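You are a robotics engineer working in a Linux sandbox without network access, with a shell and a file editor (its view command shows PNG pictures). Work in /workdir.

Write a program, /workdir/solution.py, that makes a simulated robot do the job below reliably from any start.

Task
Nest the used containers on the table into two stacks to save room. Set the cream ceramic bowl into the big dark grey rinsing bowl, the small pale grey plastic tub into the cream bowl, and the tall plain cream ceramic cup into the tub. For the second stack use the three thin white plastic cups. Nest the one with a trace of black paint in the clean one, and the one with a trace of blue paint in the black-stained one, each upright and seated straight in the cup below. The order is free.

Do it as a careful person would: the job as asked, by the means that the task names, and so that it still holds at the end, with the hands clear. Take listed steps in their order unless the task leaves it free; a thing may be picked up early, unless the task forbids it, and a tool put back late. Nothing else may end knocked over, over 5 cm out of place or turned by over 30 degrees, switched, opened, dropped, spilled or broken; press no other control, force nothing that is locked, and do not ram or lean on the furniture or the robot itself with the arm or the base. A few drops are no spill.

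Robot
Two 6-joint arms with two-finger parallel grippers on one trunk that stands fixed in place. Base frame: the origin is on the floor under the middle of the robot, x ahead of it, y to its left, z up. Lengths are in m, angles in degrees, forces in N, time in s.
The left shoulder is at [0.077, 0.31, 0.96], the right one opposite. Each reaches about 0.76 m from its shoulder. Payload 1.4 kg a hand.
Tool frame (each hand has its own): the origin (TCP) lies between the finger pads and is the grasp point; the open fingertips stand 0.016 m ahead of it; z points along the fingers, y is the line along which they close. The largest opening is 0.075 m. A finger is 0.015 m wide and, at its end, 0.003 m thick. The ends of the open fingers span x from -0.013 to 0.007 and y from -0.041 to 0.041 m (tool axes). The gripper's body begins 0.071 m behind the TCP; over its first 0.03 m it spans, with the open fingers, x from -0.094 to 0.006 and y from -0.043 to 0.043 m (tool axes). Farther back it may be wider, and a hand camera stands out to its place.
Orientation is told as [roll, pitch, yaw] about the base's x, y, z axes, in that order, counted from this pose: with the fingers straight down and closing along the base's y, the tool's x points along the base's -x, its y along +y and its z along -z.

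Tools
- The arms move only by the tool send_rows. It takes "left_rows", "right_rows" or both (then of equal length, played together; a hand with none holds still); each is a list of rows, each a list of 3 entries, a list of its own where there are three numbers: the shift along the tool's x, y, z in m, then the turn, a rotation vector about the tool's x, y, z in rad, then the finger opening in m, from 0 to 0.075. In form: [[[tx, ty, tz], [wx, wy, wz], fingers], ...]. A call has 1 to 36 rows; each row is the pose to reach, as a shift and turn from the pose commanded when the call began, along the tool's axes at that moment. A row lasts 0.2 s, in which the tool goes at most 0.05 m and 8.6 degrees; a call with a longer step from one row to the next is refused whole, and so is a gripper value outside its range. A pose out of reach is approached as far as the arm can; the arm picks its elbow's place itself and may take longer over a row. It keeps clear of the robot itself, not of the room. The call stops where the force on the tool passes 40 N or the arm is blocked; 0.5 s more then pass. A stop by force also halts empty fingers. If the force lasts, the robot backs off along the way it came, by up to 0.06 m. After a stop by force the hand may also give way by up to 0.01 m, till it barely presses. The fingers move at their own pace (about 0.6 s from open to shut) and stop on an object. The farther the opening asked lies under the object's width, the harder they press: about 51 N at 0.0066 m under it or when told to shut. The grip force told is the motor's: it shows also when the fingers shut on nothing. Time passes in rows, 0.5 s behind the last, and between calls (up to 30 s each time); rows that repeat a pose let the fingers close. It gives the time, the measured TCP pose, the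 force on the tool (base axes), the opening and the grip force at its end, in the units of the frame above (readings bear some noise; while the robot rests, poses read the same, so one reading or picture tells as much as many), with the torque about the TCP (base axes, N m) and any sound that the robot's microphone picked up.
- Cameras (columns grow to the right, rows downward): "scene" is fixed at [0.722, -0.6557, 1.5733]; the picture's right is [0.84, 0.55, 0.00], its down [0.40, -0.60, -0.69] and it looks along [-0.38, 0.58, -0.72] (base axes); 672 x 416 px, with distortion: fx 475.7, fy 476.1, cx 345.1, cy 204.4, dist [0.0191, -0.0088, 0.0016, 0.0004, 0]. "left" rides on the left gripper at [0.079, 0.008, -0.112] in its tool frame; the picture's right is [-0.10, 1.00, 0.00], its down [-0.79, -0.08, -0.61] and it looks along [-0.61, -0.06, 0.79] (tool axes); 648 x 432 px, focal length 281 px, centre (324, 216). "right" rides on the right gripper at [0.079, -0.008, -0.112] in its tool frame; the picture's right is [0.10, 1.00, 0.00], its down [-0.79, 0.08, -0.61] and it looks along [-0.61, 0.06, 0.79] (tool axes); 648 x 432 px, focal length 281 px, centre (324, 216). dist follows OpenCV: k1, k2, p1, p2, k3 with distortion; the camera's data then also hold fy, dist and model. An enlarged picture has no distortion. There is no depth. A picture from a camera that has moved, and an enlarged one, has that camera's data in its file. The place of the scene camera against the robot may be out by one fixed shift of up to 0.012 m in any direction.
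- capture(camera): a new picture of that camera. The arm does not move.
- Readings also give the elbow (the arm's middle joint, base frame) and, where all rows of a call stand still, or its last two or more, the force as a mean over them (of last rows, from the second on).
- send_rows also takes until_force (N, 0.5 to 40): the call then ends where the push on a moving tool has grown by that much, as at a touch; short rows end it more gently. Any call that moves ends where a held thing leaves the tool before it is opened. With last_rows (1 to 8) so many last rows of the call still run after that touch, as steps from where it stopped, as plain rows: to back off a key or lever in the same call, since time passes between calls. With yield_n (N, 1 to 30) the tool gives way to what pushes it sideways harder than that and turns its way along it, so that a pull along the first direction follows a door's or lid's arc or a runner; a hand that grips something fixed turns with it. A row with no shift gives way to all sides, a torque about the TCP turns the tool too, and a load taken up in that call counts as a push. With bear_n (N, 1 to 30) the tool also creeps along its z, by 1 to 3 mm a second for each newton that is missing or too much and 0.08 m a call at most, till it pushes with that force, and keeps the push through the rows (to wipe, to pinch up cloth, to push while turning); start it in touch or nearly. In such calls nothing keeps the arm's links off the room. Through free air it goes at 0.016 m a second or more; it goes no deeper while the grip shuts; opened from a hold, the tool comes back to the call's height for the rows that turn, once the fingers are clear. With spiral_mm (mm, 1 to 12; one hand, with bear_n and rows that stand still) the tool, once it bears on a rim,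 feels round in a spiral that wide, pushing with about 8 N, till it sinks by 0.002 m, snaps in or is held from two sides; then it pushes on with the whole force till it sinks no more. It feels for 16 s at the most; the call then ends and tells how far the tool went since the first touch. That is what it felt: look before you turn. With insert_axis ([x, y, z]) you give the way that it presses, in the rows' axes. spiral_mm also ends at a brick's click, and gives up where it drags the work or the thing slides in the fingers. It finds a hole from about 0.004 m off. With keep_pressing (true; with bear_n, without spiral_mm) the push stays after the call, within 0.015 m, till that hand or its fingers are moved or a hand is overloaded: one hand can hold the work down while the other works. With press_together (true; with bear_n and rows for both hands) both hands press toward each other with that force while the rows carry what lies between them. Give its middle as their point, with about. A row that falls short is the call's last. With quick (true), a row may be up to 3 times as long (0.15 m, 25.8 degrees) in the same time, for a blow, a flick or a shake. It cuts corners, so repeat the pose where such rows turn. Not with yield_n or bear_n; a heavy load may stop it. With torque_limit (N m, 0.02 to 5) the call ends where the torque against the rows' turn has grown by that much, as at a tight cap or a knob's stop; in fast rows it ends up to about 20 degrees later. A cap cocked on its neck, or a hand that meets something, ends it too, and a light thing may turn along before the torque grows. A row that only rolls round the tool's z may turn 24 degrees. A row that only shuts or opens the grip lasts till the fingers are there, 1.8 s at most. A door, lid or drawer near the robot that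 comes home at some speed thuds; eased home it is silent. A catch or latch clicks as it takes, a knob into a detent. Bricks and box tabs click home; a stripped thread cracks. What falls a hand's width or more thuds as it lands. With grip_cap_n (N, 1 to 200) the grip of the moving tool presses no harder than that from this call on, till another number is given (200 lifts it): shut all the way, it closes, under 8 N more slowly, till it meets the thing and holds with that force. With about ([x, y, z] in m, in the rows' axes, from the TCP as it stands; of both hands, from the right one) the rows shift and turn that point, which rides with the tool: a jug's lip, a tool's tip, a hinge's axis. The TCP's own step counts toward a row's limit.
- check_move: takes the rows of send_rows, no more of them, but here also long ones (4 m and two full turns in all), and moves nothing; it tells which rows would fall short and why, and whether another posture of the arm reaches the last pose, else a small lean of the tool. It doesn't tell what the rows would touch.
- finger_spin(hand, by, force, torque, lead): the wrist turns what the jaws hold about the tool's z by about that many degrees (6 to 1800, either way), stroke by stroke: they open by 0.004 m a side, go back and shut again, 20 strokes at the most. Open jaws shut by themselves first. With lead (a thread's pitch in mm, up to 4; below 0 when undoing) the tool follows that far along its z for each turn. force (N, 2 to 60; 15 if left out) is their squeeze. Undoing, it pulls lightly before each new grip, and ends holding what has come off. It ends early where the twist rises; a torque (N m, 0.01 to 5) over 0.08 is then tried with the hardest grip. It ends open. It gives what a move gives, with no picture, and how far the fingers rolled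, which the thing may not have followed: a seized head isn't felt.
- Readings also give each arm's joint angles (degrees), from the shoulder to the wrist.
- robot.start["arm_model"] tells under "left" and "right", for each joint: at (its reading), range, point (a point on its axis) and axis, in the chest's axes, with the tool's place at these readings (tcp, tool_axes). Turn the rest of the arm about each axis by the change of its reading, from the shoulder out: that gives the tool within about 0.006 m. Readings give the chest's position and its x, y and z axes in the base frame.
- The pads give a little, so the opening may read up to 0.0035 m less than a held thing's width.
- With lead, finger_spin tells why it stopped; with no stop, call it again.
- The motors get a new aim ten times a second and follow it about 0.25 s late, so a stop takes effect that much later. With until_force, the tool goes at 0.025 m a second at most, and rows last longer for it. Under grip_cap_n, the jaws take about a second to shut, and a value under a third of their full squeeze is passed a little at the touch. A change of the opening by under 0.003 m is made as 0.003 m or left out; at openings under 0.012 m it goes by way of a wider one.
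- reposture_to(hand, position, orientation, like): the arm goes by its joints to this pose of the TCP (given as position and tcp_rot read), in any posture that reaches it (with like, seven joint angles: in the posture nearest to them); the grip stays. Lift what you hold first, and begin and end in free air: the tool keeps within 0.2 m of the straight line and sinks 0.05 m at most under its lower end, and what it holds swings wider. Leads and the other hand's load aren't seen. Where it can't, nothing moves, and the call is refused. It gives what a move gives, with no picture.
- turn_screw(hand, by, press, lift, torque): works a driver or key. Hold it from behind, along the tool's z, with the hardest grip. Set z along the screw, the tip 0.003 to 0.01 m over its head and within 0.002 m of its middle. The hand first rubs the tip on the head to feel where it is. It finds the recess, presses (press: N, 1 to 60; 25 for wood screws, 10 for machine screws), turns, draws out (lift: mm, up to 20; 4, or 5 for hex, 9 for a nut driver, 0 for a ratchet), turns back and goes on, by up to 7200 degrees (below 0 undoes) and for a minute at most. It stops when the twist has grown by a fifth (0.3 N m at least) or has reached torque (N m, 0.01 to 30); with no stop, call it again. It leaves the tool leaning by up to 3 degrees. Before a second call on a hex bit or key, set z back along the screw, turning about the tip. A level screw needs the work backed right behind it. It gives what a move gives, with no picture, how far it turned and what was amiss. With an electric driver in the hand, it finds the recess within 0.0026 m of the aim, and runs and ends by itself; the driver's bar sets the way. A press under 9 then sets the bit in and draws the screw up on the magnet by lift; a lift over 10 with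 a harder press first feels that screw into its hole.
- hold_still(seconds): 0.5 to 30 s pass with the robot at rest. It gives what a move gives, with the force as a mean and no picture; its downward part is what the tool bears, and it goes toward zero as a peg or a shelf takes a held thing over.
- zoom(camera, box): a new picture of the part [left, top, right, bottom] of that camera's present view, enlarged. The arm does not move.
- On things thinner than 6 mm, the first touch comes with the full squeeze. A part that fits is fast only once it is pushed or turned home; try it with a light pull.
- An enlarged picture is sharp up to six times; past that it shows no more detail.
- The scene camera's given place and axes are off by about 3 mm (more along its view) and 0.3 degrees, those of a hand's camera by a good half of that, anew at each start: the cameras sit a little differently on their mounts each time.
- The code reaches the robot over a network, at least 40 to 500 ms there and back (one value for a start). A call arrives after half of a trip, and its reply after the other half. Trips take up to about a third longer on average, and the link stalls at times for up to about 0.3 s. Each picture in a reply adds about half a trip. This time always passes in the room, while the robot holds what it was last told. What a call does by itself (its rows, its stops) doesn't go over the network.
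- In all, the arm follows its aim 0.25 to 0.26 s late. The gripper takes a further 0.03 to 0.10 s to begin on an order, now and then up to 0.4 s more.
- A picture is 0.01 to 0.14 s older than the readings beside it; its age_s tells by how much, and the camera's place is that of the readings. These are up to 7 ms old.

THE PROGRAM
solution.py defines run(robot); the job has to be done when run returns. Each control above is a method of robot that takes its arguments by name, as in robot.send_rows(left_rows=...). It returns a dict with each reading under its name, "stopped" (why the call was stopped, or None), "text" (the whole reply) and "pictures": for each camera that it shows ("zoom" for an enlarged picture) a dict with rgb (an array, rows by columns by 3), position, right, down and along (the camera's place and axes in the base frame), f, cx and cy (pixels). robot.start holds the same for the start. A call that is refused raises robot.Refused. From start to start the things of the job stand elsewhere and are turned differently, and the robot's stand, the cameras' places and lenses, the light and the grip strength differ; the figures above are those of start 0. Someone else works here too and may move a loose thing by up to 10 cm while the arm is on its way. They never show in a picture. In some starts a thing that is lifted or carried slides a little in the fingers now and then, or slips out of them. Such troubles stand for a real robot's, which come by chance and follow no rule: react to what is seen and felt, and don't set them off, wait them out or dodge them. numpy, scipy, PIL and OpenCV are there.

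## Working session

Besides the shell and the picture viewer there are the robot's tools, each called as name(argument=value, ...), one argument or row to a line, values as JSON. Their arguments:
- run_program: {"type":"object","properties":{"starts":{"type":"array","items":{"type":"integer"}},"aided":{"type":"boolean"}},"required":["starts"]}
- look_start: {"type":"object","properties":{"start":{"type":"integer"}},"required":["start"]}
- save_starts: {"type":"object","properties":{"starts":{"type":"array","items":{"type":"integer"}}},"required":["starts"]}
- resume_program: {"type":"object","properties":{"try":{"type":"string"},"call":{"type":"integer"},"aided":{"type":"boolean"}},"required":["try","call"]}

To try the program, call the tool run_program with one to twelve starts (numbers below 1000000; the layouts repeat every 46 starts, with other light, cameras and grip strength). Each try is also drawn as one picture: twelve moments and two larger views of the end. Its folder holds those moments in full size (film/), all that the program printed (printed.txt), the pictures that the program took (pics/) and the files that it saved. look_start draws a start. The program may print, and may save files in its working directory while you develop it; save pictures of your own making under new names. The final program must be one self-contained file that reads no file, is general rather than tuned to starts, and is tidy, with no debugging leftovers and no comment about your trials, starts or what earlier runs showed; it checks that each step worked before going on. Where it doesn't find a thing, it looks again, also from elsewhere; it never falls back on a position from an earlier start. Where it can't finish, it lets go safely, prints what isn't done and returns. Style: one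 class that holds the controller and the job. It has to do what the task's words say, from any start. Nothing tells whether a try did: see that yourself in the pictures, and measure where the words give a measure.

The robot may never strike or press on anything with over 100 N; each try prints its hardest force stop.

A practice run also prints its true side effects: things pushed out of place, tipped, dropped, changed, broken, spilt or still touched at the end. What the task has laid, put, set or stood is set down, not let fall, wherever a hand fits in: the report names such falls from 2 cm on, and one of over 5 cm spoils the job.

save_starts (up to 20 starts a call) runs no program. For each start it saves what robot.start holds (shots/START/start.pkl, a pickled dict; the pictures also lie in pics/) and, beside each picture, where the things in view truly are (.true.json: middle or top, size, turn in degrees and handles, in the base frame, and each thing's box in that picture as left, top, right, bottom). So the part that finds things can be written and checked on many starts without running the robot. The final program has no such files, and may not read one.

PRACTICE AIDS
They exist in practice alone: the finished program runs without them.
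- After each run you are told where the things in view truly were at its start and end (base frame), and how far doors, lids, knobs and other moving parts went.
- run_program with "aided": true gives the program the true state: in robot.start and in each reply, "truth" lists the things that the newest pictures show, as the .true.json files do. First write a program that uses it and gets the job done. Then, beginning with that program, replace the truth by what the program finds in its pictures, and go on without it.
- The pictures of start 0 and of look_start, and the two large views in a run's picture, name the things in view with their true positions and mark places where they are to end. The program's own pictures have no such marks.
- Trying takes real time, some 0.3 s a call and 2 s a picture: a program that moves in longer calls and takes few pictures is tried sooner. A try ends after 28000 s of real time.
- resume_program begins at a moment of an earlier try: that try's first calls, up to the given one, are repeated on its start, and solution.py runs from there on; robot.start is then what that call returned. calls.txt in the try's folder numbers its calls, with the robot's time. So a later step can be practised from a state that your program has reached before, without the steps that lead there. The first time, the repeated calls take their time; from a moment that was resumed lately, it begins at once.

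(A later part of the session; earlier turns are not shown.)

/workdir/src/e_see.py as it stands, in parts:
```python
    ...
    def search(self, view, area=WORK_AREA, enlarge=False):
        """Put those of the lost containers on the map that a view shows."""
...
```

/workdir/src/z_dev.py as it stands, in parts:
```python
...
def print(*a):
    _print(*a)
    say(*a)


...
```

```bash
cd /workdir; cat lg.sh; grep -n "PLAN\|EFFORT\|SURVEY\|Setback\|regain\|!!" runs/039_start31/log.txt | cut -c1-260; echo; grep -n "PLAN\|EFFORT\|SURVEY\|Setback\|regain\|!!" runs/039_start28/log.txt | cut -c1-260;  grep -n "PLAN\|EFFORT" runs/039_start24/log.txt runs/039_start30/log.txt | cut -c1-260; head -150 runs/039_start31/log.txt | cut -c1-220
```

```text
#!/bin/bash
# lg.sh run from to
awk -v a=$2 -v b=$3 '{ if (match($0,/c[0-9]+ /)) c=substr($0,RSTART+1,RLENGTH-2)+0; if (c>=a && c<=b) print }' runs/$1/log.txt | sed 's/  */ /g; s/\[ /[/g; s/\. / /g' | cut -c1-${4:-230}
1:SURVEY dz7.1 [('basin', '', [501.0, -63.0]), ('bowl', '', [287.0, 143.0]), ('cup', [0.0, 0.96, 0.0], [799.0, -263.0]), ('cup', [0.65, 0.0, 0.0], [669.0, 2.0]), ('mug', '', [733.0, 167.0]), ('tub', '', [488.0, 205.0])]
7:  regain c42 ['cup'] [763. -95. 769.] lean 0 truth [0, 0, 0] 0
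40:EFFORT black cup 24.3
41:EFFORT bowl 26.6
42:PLAN black cup ('clean cup', 'left', 50, 1, 2.0, 'drag', array([672.4,   3.9]), array([636.8,  19.4])) cpu 1.6
44:PLAN black cup ('clean cup', 'left', 50, 1, 1.8, 'drag', array([672.4,   3.9]), array([636.8,  19.4])) cpu 1.4
56:PLAN black cup ('black cup', 'right', 60, 1, 9.45, 'drag', array([ 805.5, -266. ]), array([ 687.5, -231.3])) cpu 6.4
68:PLAN black cup ('black cup', 'right', 50, 1, 1.12, 'carry', array([ 684.4, -246.2]), False) cpu 0.3
123:PLAN blue cup ('blue cup', 'right', 60, 1, 5.25, 'drag', array([752.4, -98.7]), array([ 689.9, -202.9])) cpu 15.7
135:PLAN blue cup ('blue cup', 'right', 50, -1, 1.34, 'carry', array([ 691.2, -198.1]), False) cpu 0.3
188:PLAN bowl ('bowl', 'right', 20, -1, 1.55, 'carry', array([286.6, 143. ]), False) cpu 0.4
223:PLAN tub ('tub', 'left', 30, -1, 0.52, 'carry', array([488.2, 204.9]), False) cpu 0.2
229:Setback: the tub is no longer where it was.
234:  regain c301 ['tub'] [428. 254. 775.] lean 0 truth [0.424, 0.244, 0.78] 0
235:PLAN tub ('tub', 'left', 30, 1, 0.5, 'carry', array([428.1, 253.7]), False) cpu 0.2
263:PLAN mug ('mug', 'left', 60, -1, 1.85, 'carry', array([733.5, 166.8]), False) cpu 0.3

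1:SURVEY dz1.8 [('cup', [0.0, 0.0, 0.51], [804.0, -273.0]), ('cup', [0.18, 0.0, 0.0], [695.0, -116.0]), ('cup', [0.0, 0.14, 0.0], [599.0, -232.0]), ('basin', '', [508.0, -27.0]), ('bowl', '', [334.0, 118.0]), ('mug', '', [773.0, 174.0]), ('tub', '', [477.0, 20
2:EFFORT black cup 16.8
3:EFFORT bowl 16.8
4:PLAN bowl ('bowl', 'right', 20, -1, 1.75, 'carry', array([334.4, 117.7]), False) cpu 0.5
6:PLAN bowl ('bowl', 'right', 20, -1, 1.55, 'carry', array([334.4, 117.7]), False) cpu 0.5
46:PLAN tub ('tub', 'left', 30, 1, 0.49, 'carry', array([476.8, 203.1]), False) cpu 0.2
48:PLAN tub ('tub', 'left', 30, 1, 0.29, 'carry', array([476.8, 203.1]), False) cpu 0.1
54:Setback: the tub is no longer where it was.
61:  regain c82 ['tub'] [506. 152. 781.] lean 0 truth [0.509, 0.149, 0.78] 0
62:PLAN tub ('tub', 'left', 30, -1, 0.55, 'carry', array([506.4, 152.4]), False) cpu 0.2
93:PLAN mug ('mug', 'left', 70, 1, 5.72, 'drag', array([773.6, 173. ]), array([662.5, 124.4])) cpu 6.2
110:PLAN mug ('mug', 'left', 50, 1, 1.06, 'carry', array([666.1, 134.5]), False) cpu 0.2
145:PLAN black cup ('black cup', 'right', 50, 1, 1.38, 'carry', array([ 598.7, -232. ]), False) cpu 0.4
203:PLAN blue cup ('blue cup', 'right', 60, 1, 7.66, 'drag', array([ 803.1, -272.2]), array([ 678.1, -272.2])) cpu 7.6
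215:PLAN blue cup ('blue cup', 'right', 50, 1, 1.73, 'carry', array([ 672.3, -284.3]), False) cpu 0.4
231:Setback: the blue cup can't be set into the black cup as it is held.
233:PLAN blue cup ('blue cup', 'right', 50, -1, 1.74, 'carry', array([ 663.5, -265.9]), False) cpu 0.4
249:Setback: the blue cup can't be set into the black cup as it is held.
251:PLAN blue cup ('blue cup', 'right', 55, 1, 2.08, 'carry', array([ 656.8, -248.9]), False) cpu 0.4
runs/039_start24/log.txt:16:EFFORT black cup 11.9
runs/039_start24/log.txt:17:EFFORT bowl 11.9
runs/039_start24/log.txt:18:PLAN bowl ('bowl', 'left', 30, 1, 1.92, 'carry', array([686.1, 385.7]), False) cpu 0.3
runs/039_start24/log.txt:51:PLAN tub ('tub', 'left', 55, -1, 5.64, 'drag', array([757.3, 151.9]), array([701.8, 263. ])) cpu 12.6
runs/039_start24/log.txt:63:PLAN tub ('tub', 'left', 40, -1, 0.93, 'carry', array([697.3, 255.8]), False) cpu 0.2
runs/039_start24/log.txt:118:PLAN mug ('mug', 'right', 50, 1, 1.26, 'carry', array([ 550.5, -252.3]), False) cpu 0.4
runs/039_start24/log.txt:168:PLAN black cup ('black cup', 'right', 20, 1, 0.01, 'carry', array([369.3,   0.6]), False) cpu 0.2
runs/039_start24/log.txt:202:PLAN blue cup ('blue cup', 'right', 20, -1, 0.2, 'carry', array([ 267.5, -225.7]), False) cpu 0.3
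runs/039_start30/log.txt:15:EFFORT black cup 15.3
runs/039_start30/log.txt:16:EFFORT bowl 15.3
runs/039_start30/log.txt:17:PLAN bowl ('bowl', 'right', 20, -1, 1.4, 'carry', array([350.2,  89.3]), False) cpu 0.5
runs/039_start30/log.txt:61:PLAN tub ('tub', 'left', 30, 1, 0.45, 'carry', array([483.5, 189.3]), False) cpu 0.2
runs/039_start30/log.txt:63:PLAN tub ('tub', 'left', 30, 1, 0.25, 'carry', array([483.5, 189.3]), False) cpu 0.2
runs/039_start30/log.txt:92:PLAN mug ('mug', 'left', 65, -1, 4.3, 'carry', array([766.6, 121. ]), False) cpu 0.4
runs/039_start30/log.txt:142:PLAN black cup ('black cup', 'right', 40, -1, 0.66, 'carry', array([ 662.3, -266.3]), False) cpu 0.3
runs/039_start30/log.txt:207:PLAN blue cup ('blue cup', 'right', 65, -1, 11.66, 'drag', array([ 797.1, -172.3]), array([ 699.9, -248.7])) cpu 7.7
runs/039_start30/log.txt:219:PLAN blue cup ('blue cup', 'right', 40, -1, 0.73, 'carry', array([ 698.9, -246.5]), False) cpu 0.3
SURVEY dz7.1 [('basin', '', [501.0, -63.0]), ('bowl', '', [287.0, 143.0]), ('cup', [0.0, 0.96, 0.0], [799.0, -263.0]), ('cup', [0.65, 0.0, 0.0], [669.0, 2.0]), ('mug', '', [733.0, 167.0]), ('tub', '', [488.0, 205.0])]
c29 t28 r tie:1163 sup0.59/571 d[7.9 7.5 0.5] [-2.1 -1.9  1.9] w75.1 g0 F[-8. -7. -4.] 
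c32 t34 r look_at:1149 sup0.76/104 d[4.  2.1 2.4] [ 0.3 -0.3 -0.3] w75.1 g0 F[ 3. -1.  1.] 
c35 t40 r look_at:1149 sup0.45/22 d[-0. -0. -0.] [-0.  0.  0.] w75.1 g0 F[ 1. -0.  1.] 
c39 t46 r look_at:1149 sup0.60/207 d[ 0.3  0.6 -0.7] [-0.2 -0.2 -0.3] w75.1 g0 F[3. 2. 1.] 
c42 t52 r look_at:1149 sup0.48/220 d[-4.1 -0.5  2.2] [-0.2  0.  -0.1] w75.1 g0 F[ 0. -0.  2.] 
  regain c42 ['cup'] [763. -95. 769.] lean 0 truth [0, 0, 0] 0
c45 t56 r look_at:1149 sup0.55/546 d[-0.2 -0.3 -5.6] [-0.  -0.1  0. ] w75.1 g0 F[-7. -3. -1.] 
     place cup None 0.00/0 [0. 0. 0.]
     place cup True 0.64/175 [ 4.   4.2 -2.7]
     place cup True 0.68/182 [-3.7 -0.3  1.7]
c48 t59 r look_at:1149 sup0.59/684 d[-4.4  0.8  0.7] [-0.2  0.2  0.3] w75.1 g0 F[-4.  0. -0.] 
     place cup True 0.69/162 [ 4.3 -2.2 -2.1]
     place cup True 0.70/158 [-1.2 -0.9  0.7]
     place cup True 0.74/182 [-1.4 -0.8  1.7]
c51 t62 r look_at:1149 sup0.63/542 d[-0.2 -0.2 -3.4] [-0.2 -0.4 -0.4] w75.1 g0 F[ 7.  3. -0.] 
     place cup None 0.00/0 [0. 0. 0.]
     place cup True 0.69/180 [ 1.5  0.6 -0.7]
     place cup True 0.69/182 [-2.6 -0.2  1.1]
c54 t66 r look_at:1149 sup0.66/660 d[-2.4  0.2  1. ] [-0.   0.2  0.3] w75.1 g0 F[1. 1. 1.] 
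     place cup True 0.72/157 [ 2.  -0.7 -0.8]
     place cup True 0.73/152 [-1.4 -0.8  0.9]
     place cup True 0.77/168 [ 0.6 -0.2 -0.2]
c56 t68 r look_at:1149 sup0.66/596 d[ 1.6 -2.5 -1.6] [-0.2 -0.2 -0.2] w75.1 g0 F[-8. -4. -1.] 
     place cup None 0.00/0 [0. 0. 0.]
     place cup True 0.69/180 [ 0.6  0.2 -0.1]
     place cup True 0.69/182 [-1.8 -0.   0.9]
c59 t71 r look_at:1149 sup0.66/654 d[-1.6  0.2 -0.1] [0.  0.2 0.6] w75.1 g0 F[-0. -0.  0.] 
     place cup True 0.68/113 [-0.5  0.6  0.1]
     place cup True 0.66/182 [-1.3 -1.9  1. ]
     place cup True 0.70/182 [-1.2 -1.   0.7]
c62 t75 r look_at:1149 sup0.64/583 d[-1.7  0.5 -1.2] [-0.1 -0.2 -0.2] w75.1 g0 F[-10.  -6.  -2.] 
     place cup True 0.69/104 [ 0.7 -0.3  0. ]
     place cup True 0.69/180 [ 1.3  0.7 -0.8]
     place cup True 0.69/183 [ 1.4 -0.6 -0.7]
c65 t78 r look_at:1149 sup0.68/642 d[-1.   1.7  0.5] [0.1 0.1 0.5] w75.1 g0 F[-5. -2.  2.] 
     place cup True 0.71/184 [ 0.3 -0.2 -0.1]
     place cup True 0.69/146 [-0.4 -0.3  0.3]
     place cup True 0.68/182 [-2.5 -0.5  1.2]
EFFORT black cup 24.3
EFFORT bowl 26.6
PLAN black cup ('clean cup', 'left', 50, 1, 2.0, 'drag', array([672.4,   3.9]), array([636.8,  19.4])) cpu 1.6
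c69 t97 l tie:1163 sup0.50/660 d[9.5 2.  5.8] [-1.2 -2.4  1.3] w75.1 g0 F[-4.  4. -3.] 
PLAN black cup ('clean cup', 'left', 50, 1, 1.8, 'drag', array([672.4,   3.9]), array([636.8,  19.4])) cpu 1.4
c72 t104 l grasp:1506 sup0.60/703 d[-2.7 -1.2 -2.4] [ 0.3 -0.5 -0.2] w41.1 g0 F[ 4. -2.  2.] 
     place clean cup True 0.71/161 [ 0.5 -2.5 -0.7]
c75 t108 l grasp:1509 sup0.62/487 d[ 1.   2.4 -0.8] [-0.1  0.3  0.1] w41.1 g0 F[-6.  3.  2.] 
     place clean cup True 0.67/184 [-0.2  0.   0.1]
c78 t112 l grasp:1513 sup0.65/270 d[-0.1  0.3  0.5] [ 0.5 -0.3  0.2] w41.1 g0 F[ 8. -2.  0.] 
     place clean cup True 0.64/85 [ 0.7 -0.1 -0. ]
        c78 grasp [ 0.2 -0.2 -0.8] F [ 8. -2.  0.]
   REL clean cup truth [127.  83.]
        c81 touch [ 0.3 -1.4] F [ 6. -2. -0.]
c85 t123 l leave_standing:1663 sup0.54/739 d[-0.4 -4.4  4.9] [-0.3  1.5  0.3] w30.7 g0 F[ 7. -3.  0.] clean@[625.  16.] z0.751 t0 y39
     place clean cup True 0.69/158 [-2.3  1.6  0.7]
PLAN black cup ('black cup', 'right', 60, 1, 9.45, 'drag', array([ 805.5, -266. ]), array([ 687.5, -231.3])) cpu 6.4
c91 t144 r grasp:1506 sup0.69/339 d[ 0.1 -3.3 -1.6] [ 0.3  0.3 -0. ] w51.1 g0 F[ 2. -0.  3.] 
     place black cup True 0.72/154 [-0.2 -0.   0.1]
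c94 t151 r grasp:1509 sup0.68/324 d[ 3.  -2.7 -0.7] [-0.1  0.7  0.5] w51.1 g0 F[-17.   0.   0.] 
     place black cup True 0.69/186 [-0.8  0.   0.2]
c98 t155 r grasp:1513 sup0.56/145 d[ 0.2 -0.4 -0.2] [-0.1  0.   0.1] w51.1 g0 F[-4. -1.  3.] 
     place black cup True 0.60/82 [ 3.5 -0.   1.6]
        c98 grasp [ 0.  -0.   0.8] F [-4. -1.  3.]
   REL black cup truth [ -76. -147.]
        c101 touch [ 0.2 -0.3] F [ 3. -0.  0.]
c105 t171 r leave_standing:1663 sup0.45/580 d[2.  0.6 3.8] [-0.4  0.5  0.8] w29.2 g0 F[ 4.  0. -2.] black@[ 667. -252.] z0.751 t0 y62
     place black cup True 0.69/154 [ -5.2 -15.   -0.5]
PLAN black cup ('black cup', 'right', 50, 1, 1.12, 'carry', array([ 684.4, -246.2]), False) cpu 0.3
c108 t174 r grasp:1506 sup0.56/519 d[ 2.4 -0.4  1.4] [-0.3  0.3 -0.1] w34.0 g0 F[-4. -1.  0.] 
     place black cup True 0.70/151 [-0.  -0.  -0.1]
c112 t179 r grasp:1509 sup0.57/397 d[ 1.3  2.2 -2.1] [0.3 0.3 0.5] w34.0 g0 F[-4.  0.  0.] 
     place black cup True 0.60/168 [-2.   0.3  0.6]
c116 t183 r grasp:1513 sup0.56/209 d[ 0.  -0.3 -0.2] [-0.   0.1  0.2] w34.0 g0 F[-3.  0.  1.] 
     place black cup True 0.63/87 [-0.4  0.   0.1]
        c116 grasp [ 2.  -0.6  0.8] F [-3.  0.  1.]
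c120 t188 r advance:1738 sup0.63/227 d[-1.8 -1.3 -0.2] [-0.1  0.5 -0.4] w5.6 g59 F[-0. -0. -3.] | grip0.80/73 [-1.4  0.6  4.2] [-1.2  3.   0.2] lean3.7 z0.7853 black@[ 669. -252.] z0.785 t0 y64
c123 t194 r place:1595 sup0.52/485 d[ 0.  -2.5 -2.1] [-0.  -0.1 -0.1] w4.8 g59 F[ 2.  0. -1.] | grip0.73/129 [ 0.7  0.3 -2.8] [ 1.3 -6.1  0.2] lean6.6 z0.8661 black@[519.  -6.] z0.866 t8 y92
     place clean cup True 0.67/100 [ 1.8  6.8 -2.5]
c126 t203 r place:1597 sup0.55/290 d[-0.2  1.5 -1.9] [ 0.2 -0.2  0.2] w4.8 g59 F[-6. -3. -0.] | grip0.73/128 [-0.1  0.3 -0.3] [-0.2 -0.6 -0.5] lean0.6 z0.8308 black@[630.  21.] z0.831 t1 y92
     place clean cup True 0.64/79 [-0.7 -0.6 -0.4]
        c127 down [ 1.1  0.7  2.2 38.7] F [-0.  1.  2.]
        c128 down [ 1.   0.6  1.8 38.7] F [0. 1. 2.]
c129 t206 r place:1599 sup0.55/311 d[-0.2  0.  -0.5] [-0.  -0.2 -0. ] w4.8 g59 F[0. 1. 2.] | grip0.80/127 [ 0.1  0.1 -0.2] [-0.4 -0.2 -0.5] lean0.6 z0.8188 black@[630.  19.] z0.819 t1 y92
     place clean cup True 0.63/101 [-1.6 -1.3  0.6]
        c130 bias [ 2.3 -0.1  0. ] F [0. 1. 2.]
        c131 down [-2.  -2.7 -8.  31.7] F [4. 3. 0.]
        c132 down [-2.2  0.3 -4.1 31.7] F [ 6.  2. -1.]
        c133 down [ 0.1 -0.7 -4.6 31.7] F [ 8.  6. -1.]
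c134 t211 r hover:1580 sup0.58/295 d[-0.5 -0.5 -1. ] [-0.1 -0.3  0.1] w4.8 g58 F[ 8.  6. -1.] | grip0.74/127 [0.3 0.1 0.7] [ 0.3 -1.2 -0.2] lean1.3 z0.8047 black@[626.  16.] z0.804 t1 y92
     place clean cup True 0.59/102 [ 0.7  0.2 -0. ]
        c135 down [ 1.5  1.2 12.  18. ] F [-6. -3. -0.]
        c136 down [-0.2  0.5  1.8 18. ] F [-6. -4. -0.]
        c137 down [ 2.1  1.5  4.8 13. ] F [0. 0. 2.]
        c138 down [-0.7 -0.1 -2.3 13. ] F [-3. -2.  1.]
        c138 caught [-0.7 -0.1 10.7] F [-3. -2.  1.]
        c139 down [-1.6 -1.4 -8.7 31.7] F [-3. -0. -0.]
        c140 down [ 0.3 -0.4 -1.9 31.7] F [0. 1. 0.]
c141 t220 r hover:1580 sup0.53/293 d[1.4 0.3 0.9] [-0.1  0.1  0.2] w4.8 g60 F[0. 1. 0.] | grip0.72/128 [-0.1 -0.2  0.4] [0.  0.1 0.4] lean0.7 z0.8095 black@[626.  18.] z0.809 t1 y92 clean@[622.  16.] z0.751 t0 y40
     place clean cup True 0.61/99 [-1.8 -1.1  0.6]
        c142 down [ -2.1  -1.6 -10.9  31.7] F [7. 5. 0.]
        c143 down [-1.1 -0.1 -2.2 31.7] F [-3. -2. -2.]
c144 t225 r hover:1580 sup0.59/302 d[ 0.4 -1.5 -0.7] [ 0.   0.1 -0.1] w4.8 g59 F[-3. -2. -2.] | grip0.70/128 [-0.  0.  0.] [ 0.1 -0.1  0.2] lean0.2 z0.8089 black@[622.  14.] z0.808 t1 y92 clean@[622.  15.] z0.751 t0 y40
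     place clean cup True 0.60/101 [-0.8  0.   0. ]
        c145 down [ 0.8 -2.6 -1.7 31.7] F [ 4.  2. -1.]
        c146 down [-0.1 -0.2 -1.5 31.7] F [ 0. -0. -2.]
c147 t227 r hover:1580 sup0.58/303 d[ 0.2 -0.6 -0.2] [-0.1 -0.1 -0.2] w4.8 g59 F[ 0. -0. -2.] | grip0.73/127 [ 0.  -0.  -0.2] [ 0.1 -0.1  0.1] lean0.3 z0.8103 black@[622.  15.] z0.810 t1 y92
     place clean cup True 0.60/101 [-0.3 -0.   0.1]
        c148 down [ 2.6  1.3  9.8 23. ] F [-6. -5. -2.]
        c149 down [ 2.6  1.7  9.6 23. ] F [-4. -3.  0.]
        c150 down [ 1.6  1.   3.  18. ] F [0. 1. 1.]
        c151 down [-2.8 -1.4 -6.5 18. ] F [6. 3. 0.]
        c152 down [-0.3 -1.3  2.3 11.5] F [5. 2. 0.]
        c153 down [-0.7  0.3  2.7 11.5] F [4. 2. 0.]
        c154 down [2.5 1.3 4.5 8. ] F [5. 3. 2.]
        c155 down [-1.   0.7 -3.   8. ] F [-12.  -8.  -0.]
c156 t237 r place:1610 sup0.59/285 d[ 1.1 -1.5  0. ] [ 0.1  0.4 -0.1] w4.8 g59 F[-12.  -8.  -0.] | grip0.72/98 [0.2 0.2 0.3] [ 0.2  0.6 -0.5] lean1.0 z0.7848 black@[622.  16.] z0.786 t1 y92 clean@[622.  16.] z0.751 t0 y4
   REL black cup truth [0. 0.]
        c157 touch [2.4 2.3] F [-5. -3.  1.]
        c158 touch [-0.8  3.1] F [ 1. -0.  2.]
        c159 touch [1.6 1.5] F [ 0. -1.  2.]
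c163 t249 r place:1614 sup0.63/552 d[ 0.9 -0.8  0.3] [0.1 0.1 0.3] w30.7 g0 F[ 0. -0. -1.] black@[622.  17.] z0.782 t1 y92 clean@[623.  17.] z0.751 t0 y42
        c163 seat [-1.5 -0.1 32.2  0.5 67.9] F [0. 2. 0.]
PLAN blue cup ('blue cup', 'right', 60, 1, 5.25, 'drag', array([752.4, -98.7]), array([ 689.9, -202.9])) cpu 15.7
c167 t270 r grasp:1506 sup0.58/608 d[ 0.7 -1.5 -1.2] [ 0.5 -0.3  0.3] w40.0 g0 F[-8. -0.  2.] 
     place blue cup True 0.74/151 [ 2.5  1.7 -1.1]
c169 t275 r grasp:1509 sup0.68/380 d[ 2.5 -2.2 -1.9] [0.4 0.  0.2] w40.0 g0 F[-9. -2. -0.] 
     place blue cup True 0.74/168 [-0.2 -0.2  0.1]
c172 t278 r grasp:1513 sup0.60/256 d[-0.4 -0.1  0.5] [-0.   0.2  0. ] w40.0 g0 F[-3. -1.  2.] 
     place blue cup True 0.49/81 [1.3 1.  1.4]
        c172 grasp [ 2.3  1.5 -0.1] F [-3. -1.  2.]
   REL blue cup truth [  53. -225.]
        c175 touch [ 0.4 -1.9] F [3. 0. 0.]
c179 t293 r leave_standing:1663 sup0.51/613 d[0.3 6.6 1.9] [-0.5 -0.2 -0.5] w30.3 g0 F[ 5.  1. -2.] blue@[ 679. -210.] z0.751 t0 y159
     place blue cup True 0.71/150 [ 2.8  1.2 -1. ]
PLAN blue cup ('blue cup', 'right', 50, -1, 1.34, 'carry', array([ 691.2, -198.1]), False) cpu 0.3
c182 t297 r grasp:1506 sup0.73/159 d[-2.3  1.3  1.8] [ 0.3 -0.2  0.2] w34.4 g0 F[-7. -0.  1.] 
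     place blue cup True 0.74/159 [ 0.8  0.2 -0.3]
c186 t301 r grasp:1509 sup0.58/183 d[ 2.1  1.8 -2.2] [ 0.2 -0.  -0.1] w34.4 g0 F[2. 0. 2.] 
     place blue cup True 0.61/178 [-2.5 -1.2  0.6]
c189 t304 r grasp:1513 sup0.64/85 d[-1.5 -0.3 -0.9] [ 0.1 -0.   0. ] w34.4 g0 F[-2. -1.  1.] 
     place blue cup True 0.65/86 [ 0.3  0.2 -0. ]
        c189 grasp [ 3.3  0.3 -0.4] F [-2. -1.  1.]
c193 t310 r advance:1738 sup0.00/0 d[ 0. -0.  0.] [-0.  0.  0.] w5.2 g59 F[ 3.  0. -1.] | grip0.78/124 [ 0.8 -1.5 -0.2] [ 0.4 -2.8  1.4] lean2.3 z0.7848 blue@[ 682. -210.] z0.785 t1 y155
c197 t316 r place:1595 sup0.60/263 d[-0.6 -2.4 -0.9] [-0.2 -0.3 -0.1] w4.4 g60 F[6. 2. 1.] | grip0.70/126 [1.  0.8 2.4] [ 0.4 -3.3  0.1] lean3.6 z0.8626 blue@[539. -62.] z0.863 t3 y162
     place black cup True 0.63/104 [ 1.2  4.2 -1. ]
c200 t324 r place:1597 sup0.57/227 d[-0.2  2.  -0.5] [-0.5 -0.2 -0.1] w3.3 g59 F[-8. -5. -2.] | grip0.71/128 [1.1 0.  3.5] [-0.5 -3.4  1.2] lean3.6 z0.8593 blue@[623.  18.] z0.860 t3 y163
     place black cup True 0.58/119 [-0.7 -0.8  0.2]
        c201 down [-13.2  -6.1  -1.2  38.7] F [4. 1. 1.]
        c202 down [-17.3  -9.3 -10.   38.7] F [0. 1. 0.]
c203 t328 r place:1599 sup0.57/226 d[-1.3  0.4 -0.1] [-0.1  0.   0. ] w3.3 g59 F[0. 1. 0.] | grip0.69/128 [-0.4  0.4  1.4] [ 0.5  0.7 -0.1] lean1.9 z0.8392 blue@[607.  10.] z0.840 t2 y163
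```

```bash
cd /workdir; ./lg.sh 039_start31 200 232 200; echo ------; ./lg.sh 039_start28 255 345 215
```

```text
c200 t324 r place:1597 sup0.57/227 d[-0.2 2 -0.5] [-0.5 -0.2 -0.1] w3.3 g59 F[-8 -5 -2.] | grip0.71/128 [1.1 0 3.5] [-0.5 -3.4 1.2] lean3.6 z0.8593 blue@[623 18.] z0.860 t3 y163
 place black cup True 0.58/119 [-0.7 -0.8 0.2]
 c201 down [-13.2 -6.1 -1.2 38.7] F [4 1 1.]
 c202 down [-17.3 -9.3 -10 38.7] F [0 1 0.]
c203 t328 r place:1599 sup0.57/226 d[-1.3 0.4 -0.1] [-0.1 0 0 ] w3.3 g59 F[0 1 0.] | grip0.69/128 [-0.4 0.4 1.4] [0.5 0.7 -0.1] lean1.9 z0.8392 blue@[607 10.] z0.840 t2 y163
 place black cup True 0.60/122 [1.2 0.4 -1.2]
 c204 bias [2.2 0.7 -0 ] F [0 1 0.]
 c205 down [-7.1 -1.1 7.8 31.7] F [5 3 2.]
 c206 down [-6 -2.7 1.5 31.7] F [-7 -3 1.]
 c207 down [-9.2 -4.7 -3.5 31.7] F [-6 -3 -1.]
c208 t332 r hover:1580 sup0.57/272 d[-0.7 0.7 0.5] [-0 0 0.1] w3.3 g59 F[-6 -3 -1.] | grip0.70/129 [-0.1 0.1 0.5] [0.1 0.3 0.2] lean0.7 z0.8391 blue@[613 14.] z0.840 t1 y163
 place black cup True 0.57/173 [0.6 -0.2 -0.3]
 c209 down [-5.5 -2.3 1.2 31.7] F [-14 -7 -2.]
 c210 down [-6.3 -2.7 -2.4 31.7] F [3 2 1.]
 c211 down [-6.2 -3.7 -5.7 31.7] F [1 -0 0.]
c212 t336 r hover:1580 sup0.60/282 d[-0.2 0.3 -0.2] [0 -0.1 0.1] w3.3 g59 F[1 -0 0.] | grip0.64/130 [-0.2 0.1 0.2] [0.1 -0.1 -0 ] lean0.3 z0.8357 blue@[617 14.] z0.837 t0 y163
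 place black cup True 0.58/177 [-0.5 -0.2 0.6]
 c213 down [-5.5 -3.4 -6.4 31.7] F [6 4 1.]
 c214 down [-7.5 -4.7 -6.2 31.7] F [1 -0 -2.]
 c215 down [-7 -4.3 3 31.7] F [-9 -4 -3.]
c216 t340 r hover:1580 sup0.57/261 d[0.2 0.6 0 ] [-0.2 0 -0 ] w3.3 g59 F[-9 -4 -3.] | grip0.64/130 [0.1 -0.1 -0 ] [0.2 0.3 0.1] lean0.6 z0.8456 blue@[616 13.] z0.847 t0 y163
 place black cup True 0.56/158 [-0 -0.2 -0.2]
 c217 down [-5.5 -2.3 4.6 31.7] F [7 4 1.]
 c218 down [-4.4 -2.6 1.3 31.7] F [5 2 -0.]
 c219 down [-4.5 -2.6 1.2 31.7] F [5 3 1.]
c220 t344 r hover:1580 sup0.59/260 d[-0.2 0.1 -0.4] [-0 0 0.] w3.3 g59 F[5 3 1.] | grip0.64/131 [-0 0 0.2] [0 0 0.2] lean0.4 z0.8429 blue@[618 14.] z0.844 t1 y163
 place black cup True 0.57/156 [-0.3 -0.2 0.2]
 c221 down [-4.8 -2.1 5.9 28 ] F [-4 -0 -0.]
 c222 down [-2.5 -1 6.6 28 ] F [-12 -6 -2.]
 c223 down [1.5 -0.3 3.6 23 ] F [1 2 1.]
 c224 down [-1.1 -0.9 1.5 23 ] F [-2 -1 0.]
 c225 down [-1 -2.2 -0.4 18 ] F [7 4 2.]
 c226 down [-1.6 -0.6 -3.6 18 ] F [-9 -4 -1.]
 c227 down [0.4 0.5 -1.6 13 ] F [1 1 0.]
c228 t352 r place:1610 sup0.60/289 d[-0.5 -1.8 -0.3] [0.2 -0.3 -0.4] w3.3 g59 F[1 1 0.] | grip0.65/106 [0.4 -0.3 -0.9] [-0.1 -0.3 -0.1] lean0.6 z0.8219 black@[624 16.] z0.782 t1 y93 clean@[624 16.] z0
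 REL blue cup truth [0 -1.]
 c229 touch [3 8.3] F [3 1 -0.]
 c230 touch [3.8 4.5] F [5 2 2.]
 c231 touch [2 2.5] F [4 1 1.]
 c232 touch [0.1 2.5] F [1 0 1.]
------
c256 t360 r grasp:1513 sup0.66/139 d[-0.7 0.3 0.3] [-0.1 -0.3 0.1] w43.0 g0 F[5 1 1.] 
 place blue cup True 0.66/83 [3.5 0 1.4]
 c256 grasp [0.4 -0.3 0.7] F [5 1 1.]
 REL blue cup truth [-32 -169.]
 c259 touch [0.3 -1.1] F [3 -0 -1.]
c263 t376 r leave_standing:1663 sup0.48/456 d[1.9 3.1 3.8] [-0.4 -0.3 0.6] w28.3 g0 F[6 1 -2.] blue@[672 -288.] z0.751 t0 y-44
 place blue cup True 0.76/147 [-6.4 -12.6 0.9]
PLAN blue cup ('blue cup', 'right', 50, 1, 1.73, 'carry', array([672.3, -284.3]), False) cpu 0.4
c266 t379 r grasp:1506 sup0.74/435 d[0.6 -3 -0.4] [-0.2 -0.1 -0.1] w34.7 g0 F[-6 -2 0.] 
 place blue cup True 0.75/154 [-0.3 -0 0.1]
c270 t383 r grasp:1509 sup0.70/357 d[0.9 1.1 -0.8] [0.1 0.1 0.4] w34.7 g0 F[0 0 1.] 
 place blue cup True 0.74/167 [-0.5 0.1 0.2]
c274 t387 r grasp:1513 sup0.65/195 d[0.6 0 0.3] [-0 -0.1 0.1] w34.7 g0 F[-8 -1 2.] 
 place blue cup True 0.72/87 [-0.3 0.1 0.1]
 c274 grasp [0 -0.7 1.4] F [-8 -1 2.]
c278 t393 r advance:1738 sup0.68/189 d[-1 -0.7 -1.3] [-0.3 0.4 -0.1] w4.6 g60 F[0 2 -1.] | grip0.80/131 [0.7 0.9 -3.2] [2.3 -2.2 -2.2] lean3.9 z0.7864 blue@[669 -290.] z0.785 t3 y-48
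c282 t396 r put_down:1647 sup0.66/281 d[0.5 -1.7 0.7] [0.1 -0.3 -0.1] w4.6 g60 F[-3 -0 2.] | grip0.78/131 [0.1 -0 -0.1] [-0.2 0 0.4] lean1.0 z0.8013 blue@[667 -273.] z0.800 t1 y-46
 REL blue cup truth [-36 -151.]
 c285 touch [3.8 4.1] F [0 -0 2.]
 c286 touch [3.4 0.7] F [-2 1 2.]
 c287 touch [0.2 0.5] F [-3 -1 2.]
c291 t408 r leave_standing:1663 sup0.74/431 d[-1 0.1 -0.4] [0.3 0.2 -0.6] w30.4 g0 F[6 -0 -0.] blue@[665 -269.] z0.751 t0 y-46
 place blue cup True 0.77/152 [0.3 -0.2 -0.2]
Setback: the blue cup can't be set into the black cup as it is held.
 at c291 t408
PLAN blue cup ('blue cup', 'right', 50, -1, 1.74, 'carry', array([663.5, -265.9]), False) cpu 0.4
c294 t412 r grasp:1506 sup0.73/443 d[-0.9 0.9 0.8] [0.1 -0.2 0.1] w34.7 g0 F[-3 1 -3.] 
 place blue cup True 0.74/163 [0.1 -0 -0 ]
c298 t416 r grasp:1509 sup0.65/278 d[2.4 -2.1 -0.1] [0.2 -0 0.2] w34.7 g0 F[0 0 2.] 
 place blue cup True 0.65/173 [-0.5 -0.1 0.2]
c301 t419 r grasp:1513 sup0.65/152 d[0.4 -1.4 -0.1] [0.3 -0 -0 ] w34.7 g0 F[0 -0 2.] 
 place blue cup True 0.68/86 [-0.1 0 0.1]
 c301 grasp [-1.3 -1.7 0.4] F [0 -0 2.]
c305 t425 r advance:1738 sup0.70/109 d[-0.8 0.4 -1.1] [-0.3 0.2 0.2] w4.2 g59 F[1 -0 -2.] | grip0.79/128 [1.1 -0.6 -2.9] [-2.1 -2 1.2] lean2.8 z0.7835 blue@[663 -270.] z0.783 t2 y-44
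c309 t429 r put_down:1647 sup0.73/218 d[1 -0.6 1.5] [0 -0.4 -0 ] w4.2 g60 F[1 0 2.] | grip0.84/128 [0.1 0 0.2] [-0 0.1 -0 ] lean2.1 z0.8073 blue@[665 -254.] z0.806 t1 y-40
 REL blue cup truth [-45 -134.]
 c312 touch [1 3.4] F [-2 0 2.]
 c313 touch [2.2 1.1] F [-0 0 4.]
 c314 touch [0.6 0.6] F [0 0 3.]
c318 t440 r leave_standing:1663 sup0.73/437 d[-2.3 2.5 -0.4] [0.2 0.2 -0.4] w30.1 g0 F[8 -1 -1.] blue@[660 -253.] z0.751 t0 y-39
 place blue cup True 0.75/158 [0.7 -0.1 -0.4]
Setback: the blue cup can't be set into the black cup as it is held.
 at c318 t440
PLAN blue cup ('blue cup', 'right', 55, 1, 2.08, 'carry', array([656.8, -248.9]), False) cpu 0.4
c320 t443 r grasp:1506 sup0.74/448 d[-0.3 -0.8 0.4] [-0 -0.3 -0.4] w35.0 g0 F[2 1 1.] 
 place blue cup True 0.77/154 [-0.2 -0.1 0.2]
c323 t446 r grasp:1509 sup0.66/334 d[1.7 1.4 0.2] [0.1 0.1 0.5] w35.0 g0 F[-5 -0 1.] 
 place blue cup True 0.74/166 [-0.8 0.1 0.1]
c326 t449 r grasp:1513 sup0.66/176 d[-0.2 -0.3 0.5] [0 -0.2 -0.1] w35.0 g0 F[0 0 2.] 
 place blue cup True 0.73/81 [0.2 0 -0 ]
 c326 grasp [-0.9 0.2 0.2] F [0 0 2.]
c330 t455 r advance:1738 sup0.67/186 d[-0.8 -0.4 -1.4] [-0.3 0.1 0 ] w4.9 g60 F[0 -0 -2.] | grip0.85/69 [0.6 0.7 -2.8] [1.5 -1 -1.9] lean2.7 z0.7829 blue@[656 -254.] z0.783 t3 y-43
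c334 t460 r place:1595 sup0.66/301 d[3 -0.5 1.7] [-0.1 0.5 0.4] w4.9 g60 F[4 1 1.] | grip0.82/75 [0.2 -0.2 -0.2] [-0.1 -0.2 0.5] lean0.9 z0.8675 blue@[588 -115.] z0.866 t0 y-23
 place black cup True 0.74/140 [1 0.1 -0.4]
c337 t465 r place:1597 sup0.68/69 d[-2.6 3.1 -0 ] [0.2 -0.1 0 ] w4.6 g60 F[-7 -2 -1.] | grip0.81/75 [0 -0 0.2] [-0.1 0.3 -0.2] lean0.1 z0.8642 blue@[700 -113.] z0.864 t0 y-23
 place black cup True 0.70/66 [0.1 0 0.1]
 c338 down [0.5 -0.6 0.4 38.7] F [1 1 2.]
c339 t467 r place:1599 sup0.64/88 d[0.3 0.2 -0.8] [-0.1 0.1 0.1] w4.6 g60 F[1 1 2.] | grip0.79/76 [-0 0.1 0.4] [-0 -0.4 -0 ] lean0.2 z0.8511 blue@[704 -118.] z0.851 t0 y-23
 place black cup True 0.70/82 [-1.9 -1.3 1.1]
 c340 bias [-1.2 0 0 ] F [1 1 2.]
 c341 down [0.1 -0.8 -5.6 31.7] F [2 2 1.]
 c342 down [-0 -0.7 -5.3 31.7] F [-1 -0 0.]
 c343 down [0.9 -1.4 -5 31.7] F [12 5 -0.]
c344 t471 r hover:1580 sup0.61/118 d[-0.6 -0.1 -1.3] [-0.1 0 -0 ] w4.6 g60 F[12 5 -0.] | grip0.84/76 [-0 0.4 0.6] [-0.2 -0.3 -0.6] lean0.4 z0.8390 blue@[702 -121.] z0.839 t0 y-24
 place black cup True 0.63/112 [-0.1 -0.1 0.2]
 c345 down [-0.8 0 -1.8 31.7] F [4 1 -1.]
```

```bash
cd /workdir; cat > droop.py <<'EOF'
import re,glob,numpy as np,collections
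R=collections.defaultdict(list)
for f in sorted(glob.glob('runs/0[23]*_start*/log.txt')):
    cur=None
    for l in open(f):
        m=re.match(r"PLAN (.+?) (?:True|False) \('(\w+)', (\d+), (-?1)",l) or re.match(r"PLAN (.+?) \('[\w ]+', '(\w+)', (\d+), (-?1)",l)
        if m:
            cur=dict(name=m[1],tilt=int(m[3]),side=int(m[4]),tot=np.zeros(3),n=0,f=f); R[(m[1].split()[-1] if 'cup' not in m[1] else m[1],cur['tilt'])].append(cur)
        m=re.search(r"\| grip[\d.]+/\d+ \[(.*?)\] \[(.*?)\]",l)
        if m and cur and cur['n']<4:
            cur['tot']+=np.array(m[2].split(),float); cur['n']+=1
for k in sorted(R):
    v=np.array([c['tot'][1] for c in R[k] if c['n']>=2])
    if len(v): print(k,len(v),'mean %.1f sd %.1f'%(v.mean(),v.std()),np.round(np.sort(v)[[0,len(v)//4,len(v)//2,-1]],1))
EOF
python3 droop.py
```

```text
('black cup', 20) 35 mean -0.3 sd 0.6 [-2.4 -0.6 -0.2  0.9]
('black cup', 30) 1 mean 0.1 sd 0.0 [0.1 0.1 0.1 0.1]
('black cup', 40) 1 mean -1.1 sd 0.0 [-1.1 -1.1 -1.1 -1.1]
('black cup', 50) 2 mean -3.5 sd 0.4 [-3.9 -3.9 -3.  -3. ]
('blue cup', 20) 32 mean -0.3 sd 1.0 [-2.2 -0.9 -0.4  3.4]
('blue cup', 30) 2 mean 0.9 sd 0.1 [0.8 0.8 1.  1. ]
('blue cup', 40) 1 mean -1.1 sd 0.0 [-1.1 -1.1 -1.1 -1.1]
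('blue cup', 50) 3 mean -4.3 sd 3.2 [-8.8 -8.8 -2.2 -1.9]
('blue cup', 55) 1 mean -1.3 sd 0.0 [-1.3 -1.3 -1.3 -1.3]
('blue cup', 70) 1 mean -8.3 sd 0.0 [-8.3 -8.3 -8.3 -8.3]
('bowl', 0) 1 mean 0.3 sd 0.0 [0.3 0.3 0.3 0.3]
('bowl', 10) 6 mean -0.1 sd 1.0 [-1.8 -1.   0.7  0.9]
('bowl', 20) 29 mean 0.2 sd 0.9 [-1.  -0.3  0.1  3.4]
('bowl', 30) 7 mean -0.4 sd 0.6 [-1.2 -1.  -0.2  0.7]
('mug', 40) 6 mean -0.3 sd 0.7 [-1.8 -0.4  0.   0.2]
('mug', 50) 20 mean -2.0 sd 2.6 [-9.7 -2.  -0.9  0.7]
('mug', 55) 5 mean -2.8 sd 1.9 [-5.9 -3.2 -2.9 -0.2]
('mug', 60) 2 mean -3.8 sd 1.2 [-5.1 -5.1 -2.6 -2.6]
('mug', 65) 4 mean -2.9 sd 0.8 [-4.  -2.9 -2.9 -1.7]
('mug', 70) 2 mean -3.5 sd 0.1 [-3.6 -3.6 -3.5 -3.5]
('tub', 20) 22 mean 0.4 sd 0.6 [-0.4 -0.1  0.3  2.1]
('tub', 30) 8 mean -0.5 sd 1.5 [-4.1 -0.2 -0.1  1. ]
('tub', 40) 6 mean -1.4 sd 1.6 [-4.6 -1.9 -0.6  0.1]
('tub', 50) 5 mean -0.5 sd 1.4 [-2.5 -1.6 -0.4  1.2]
```

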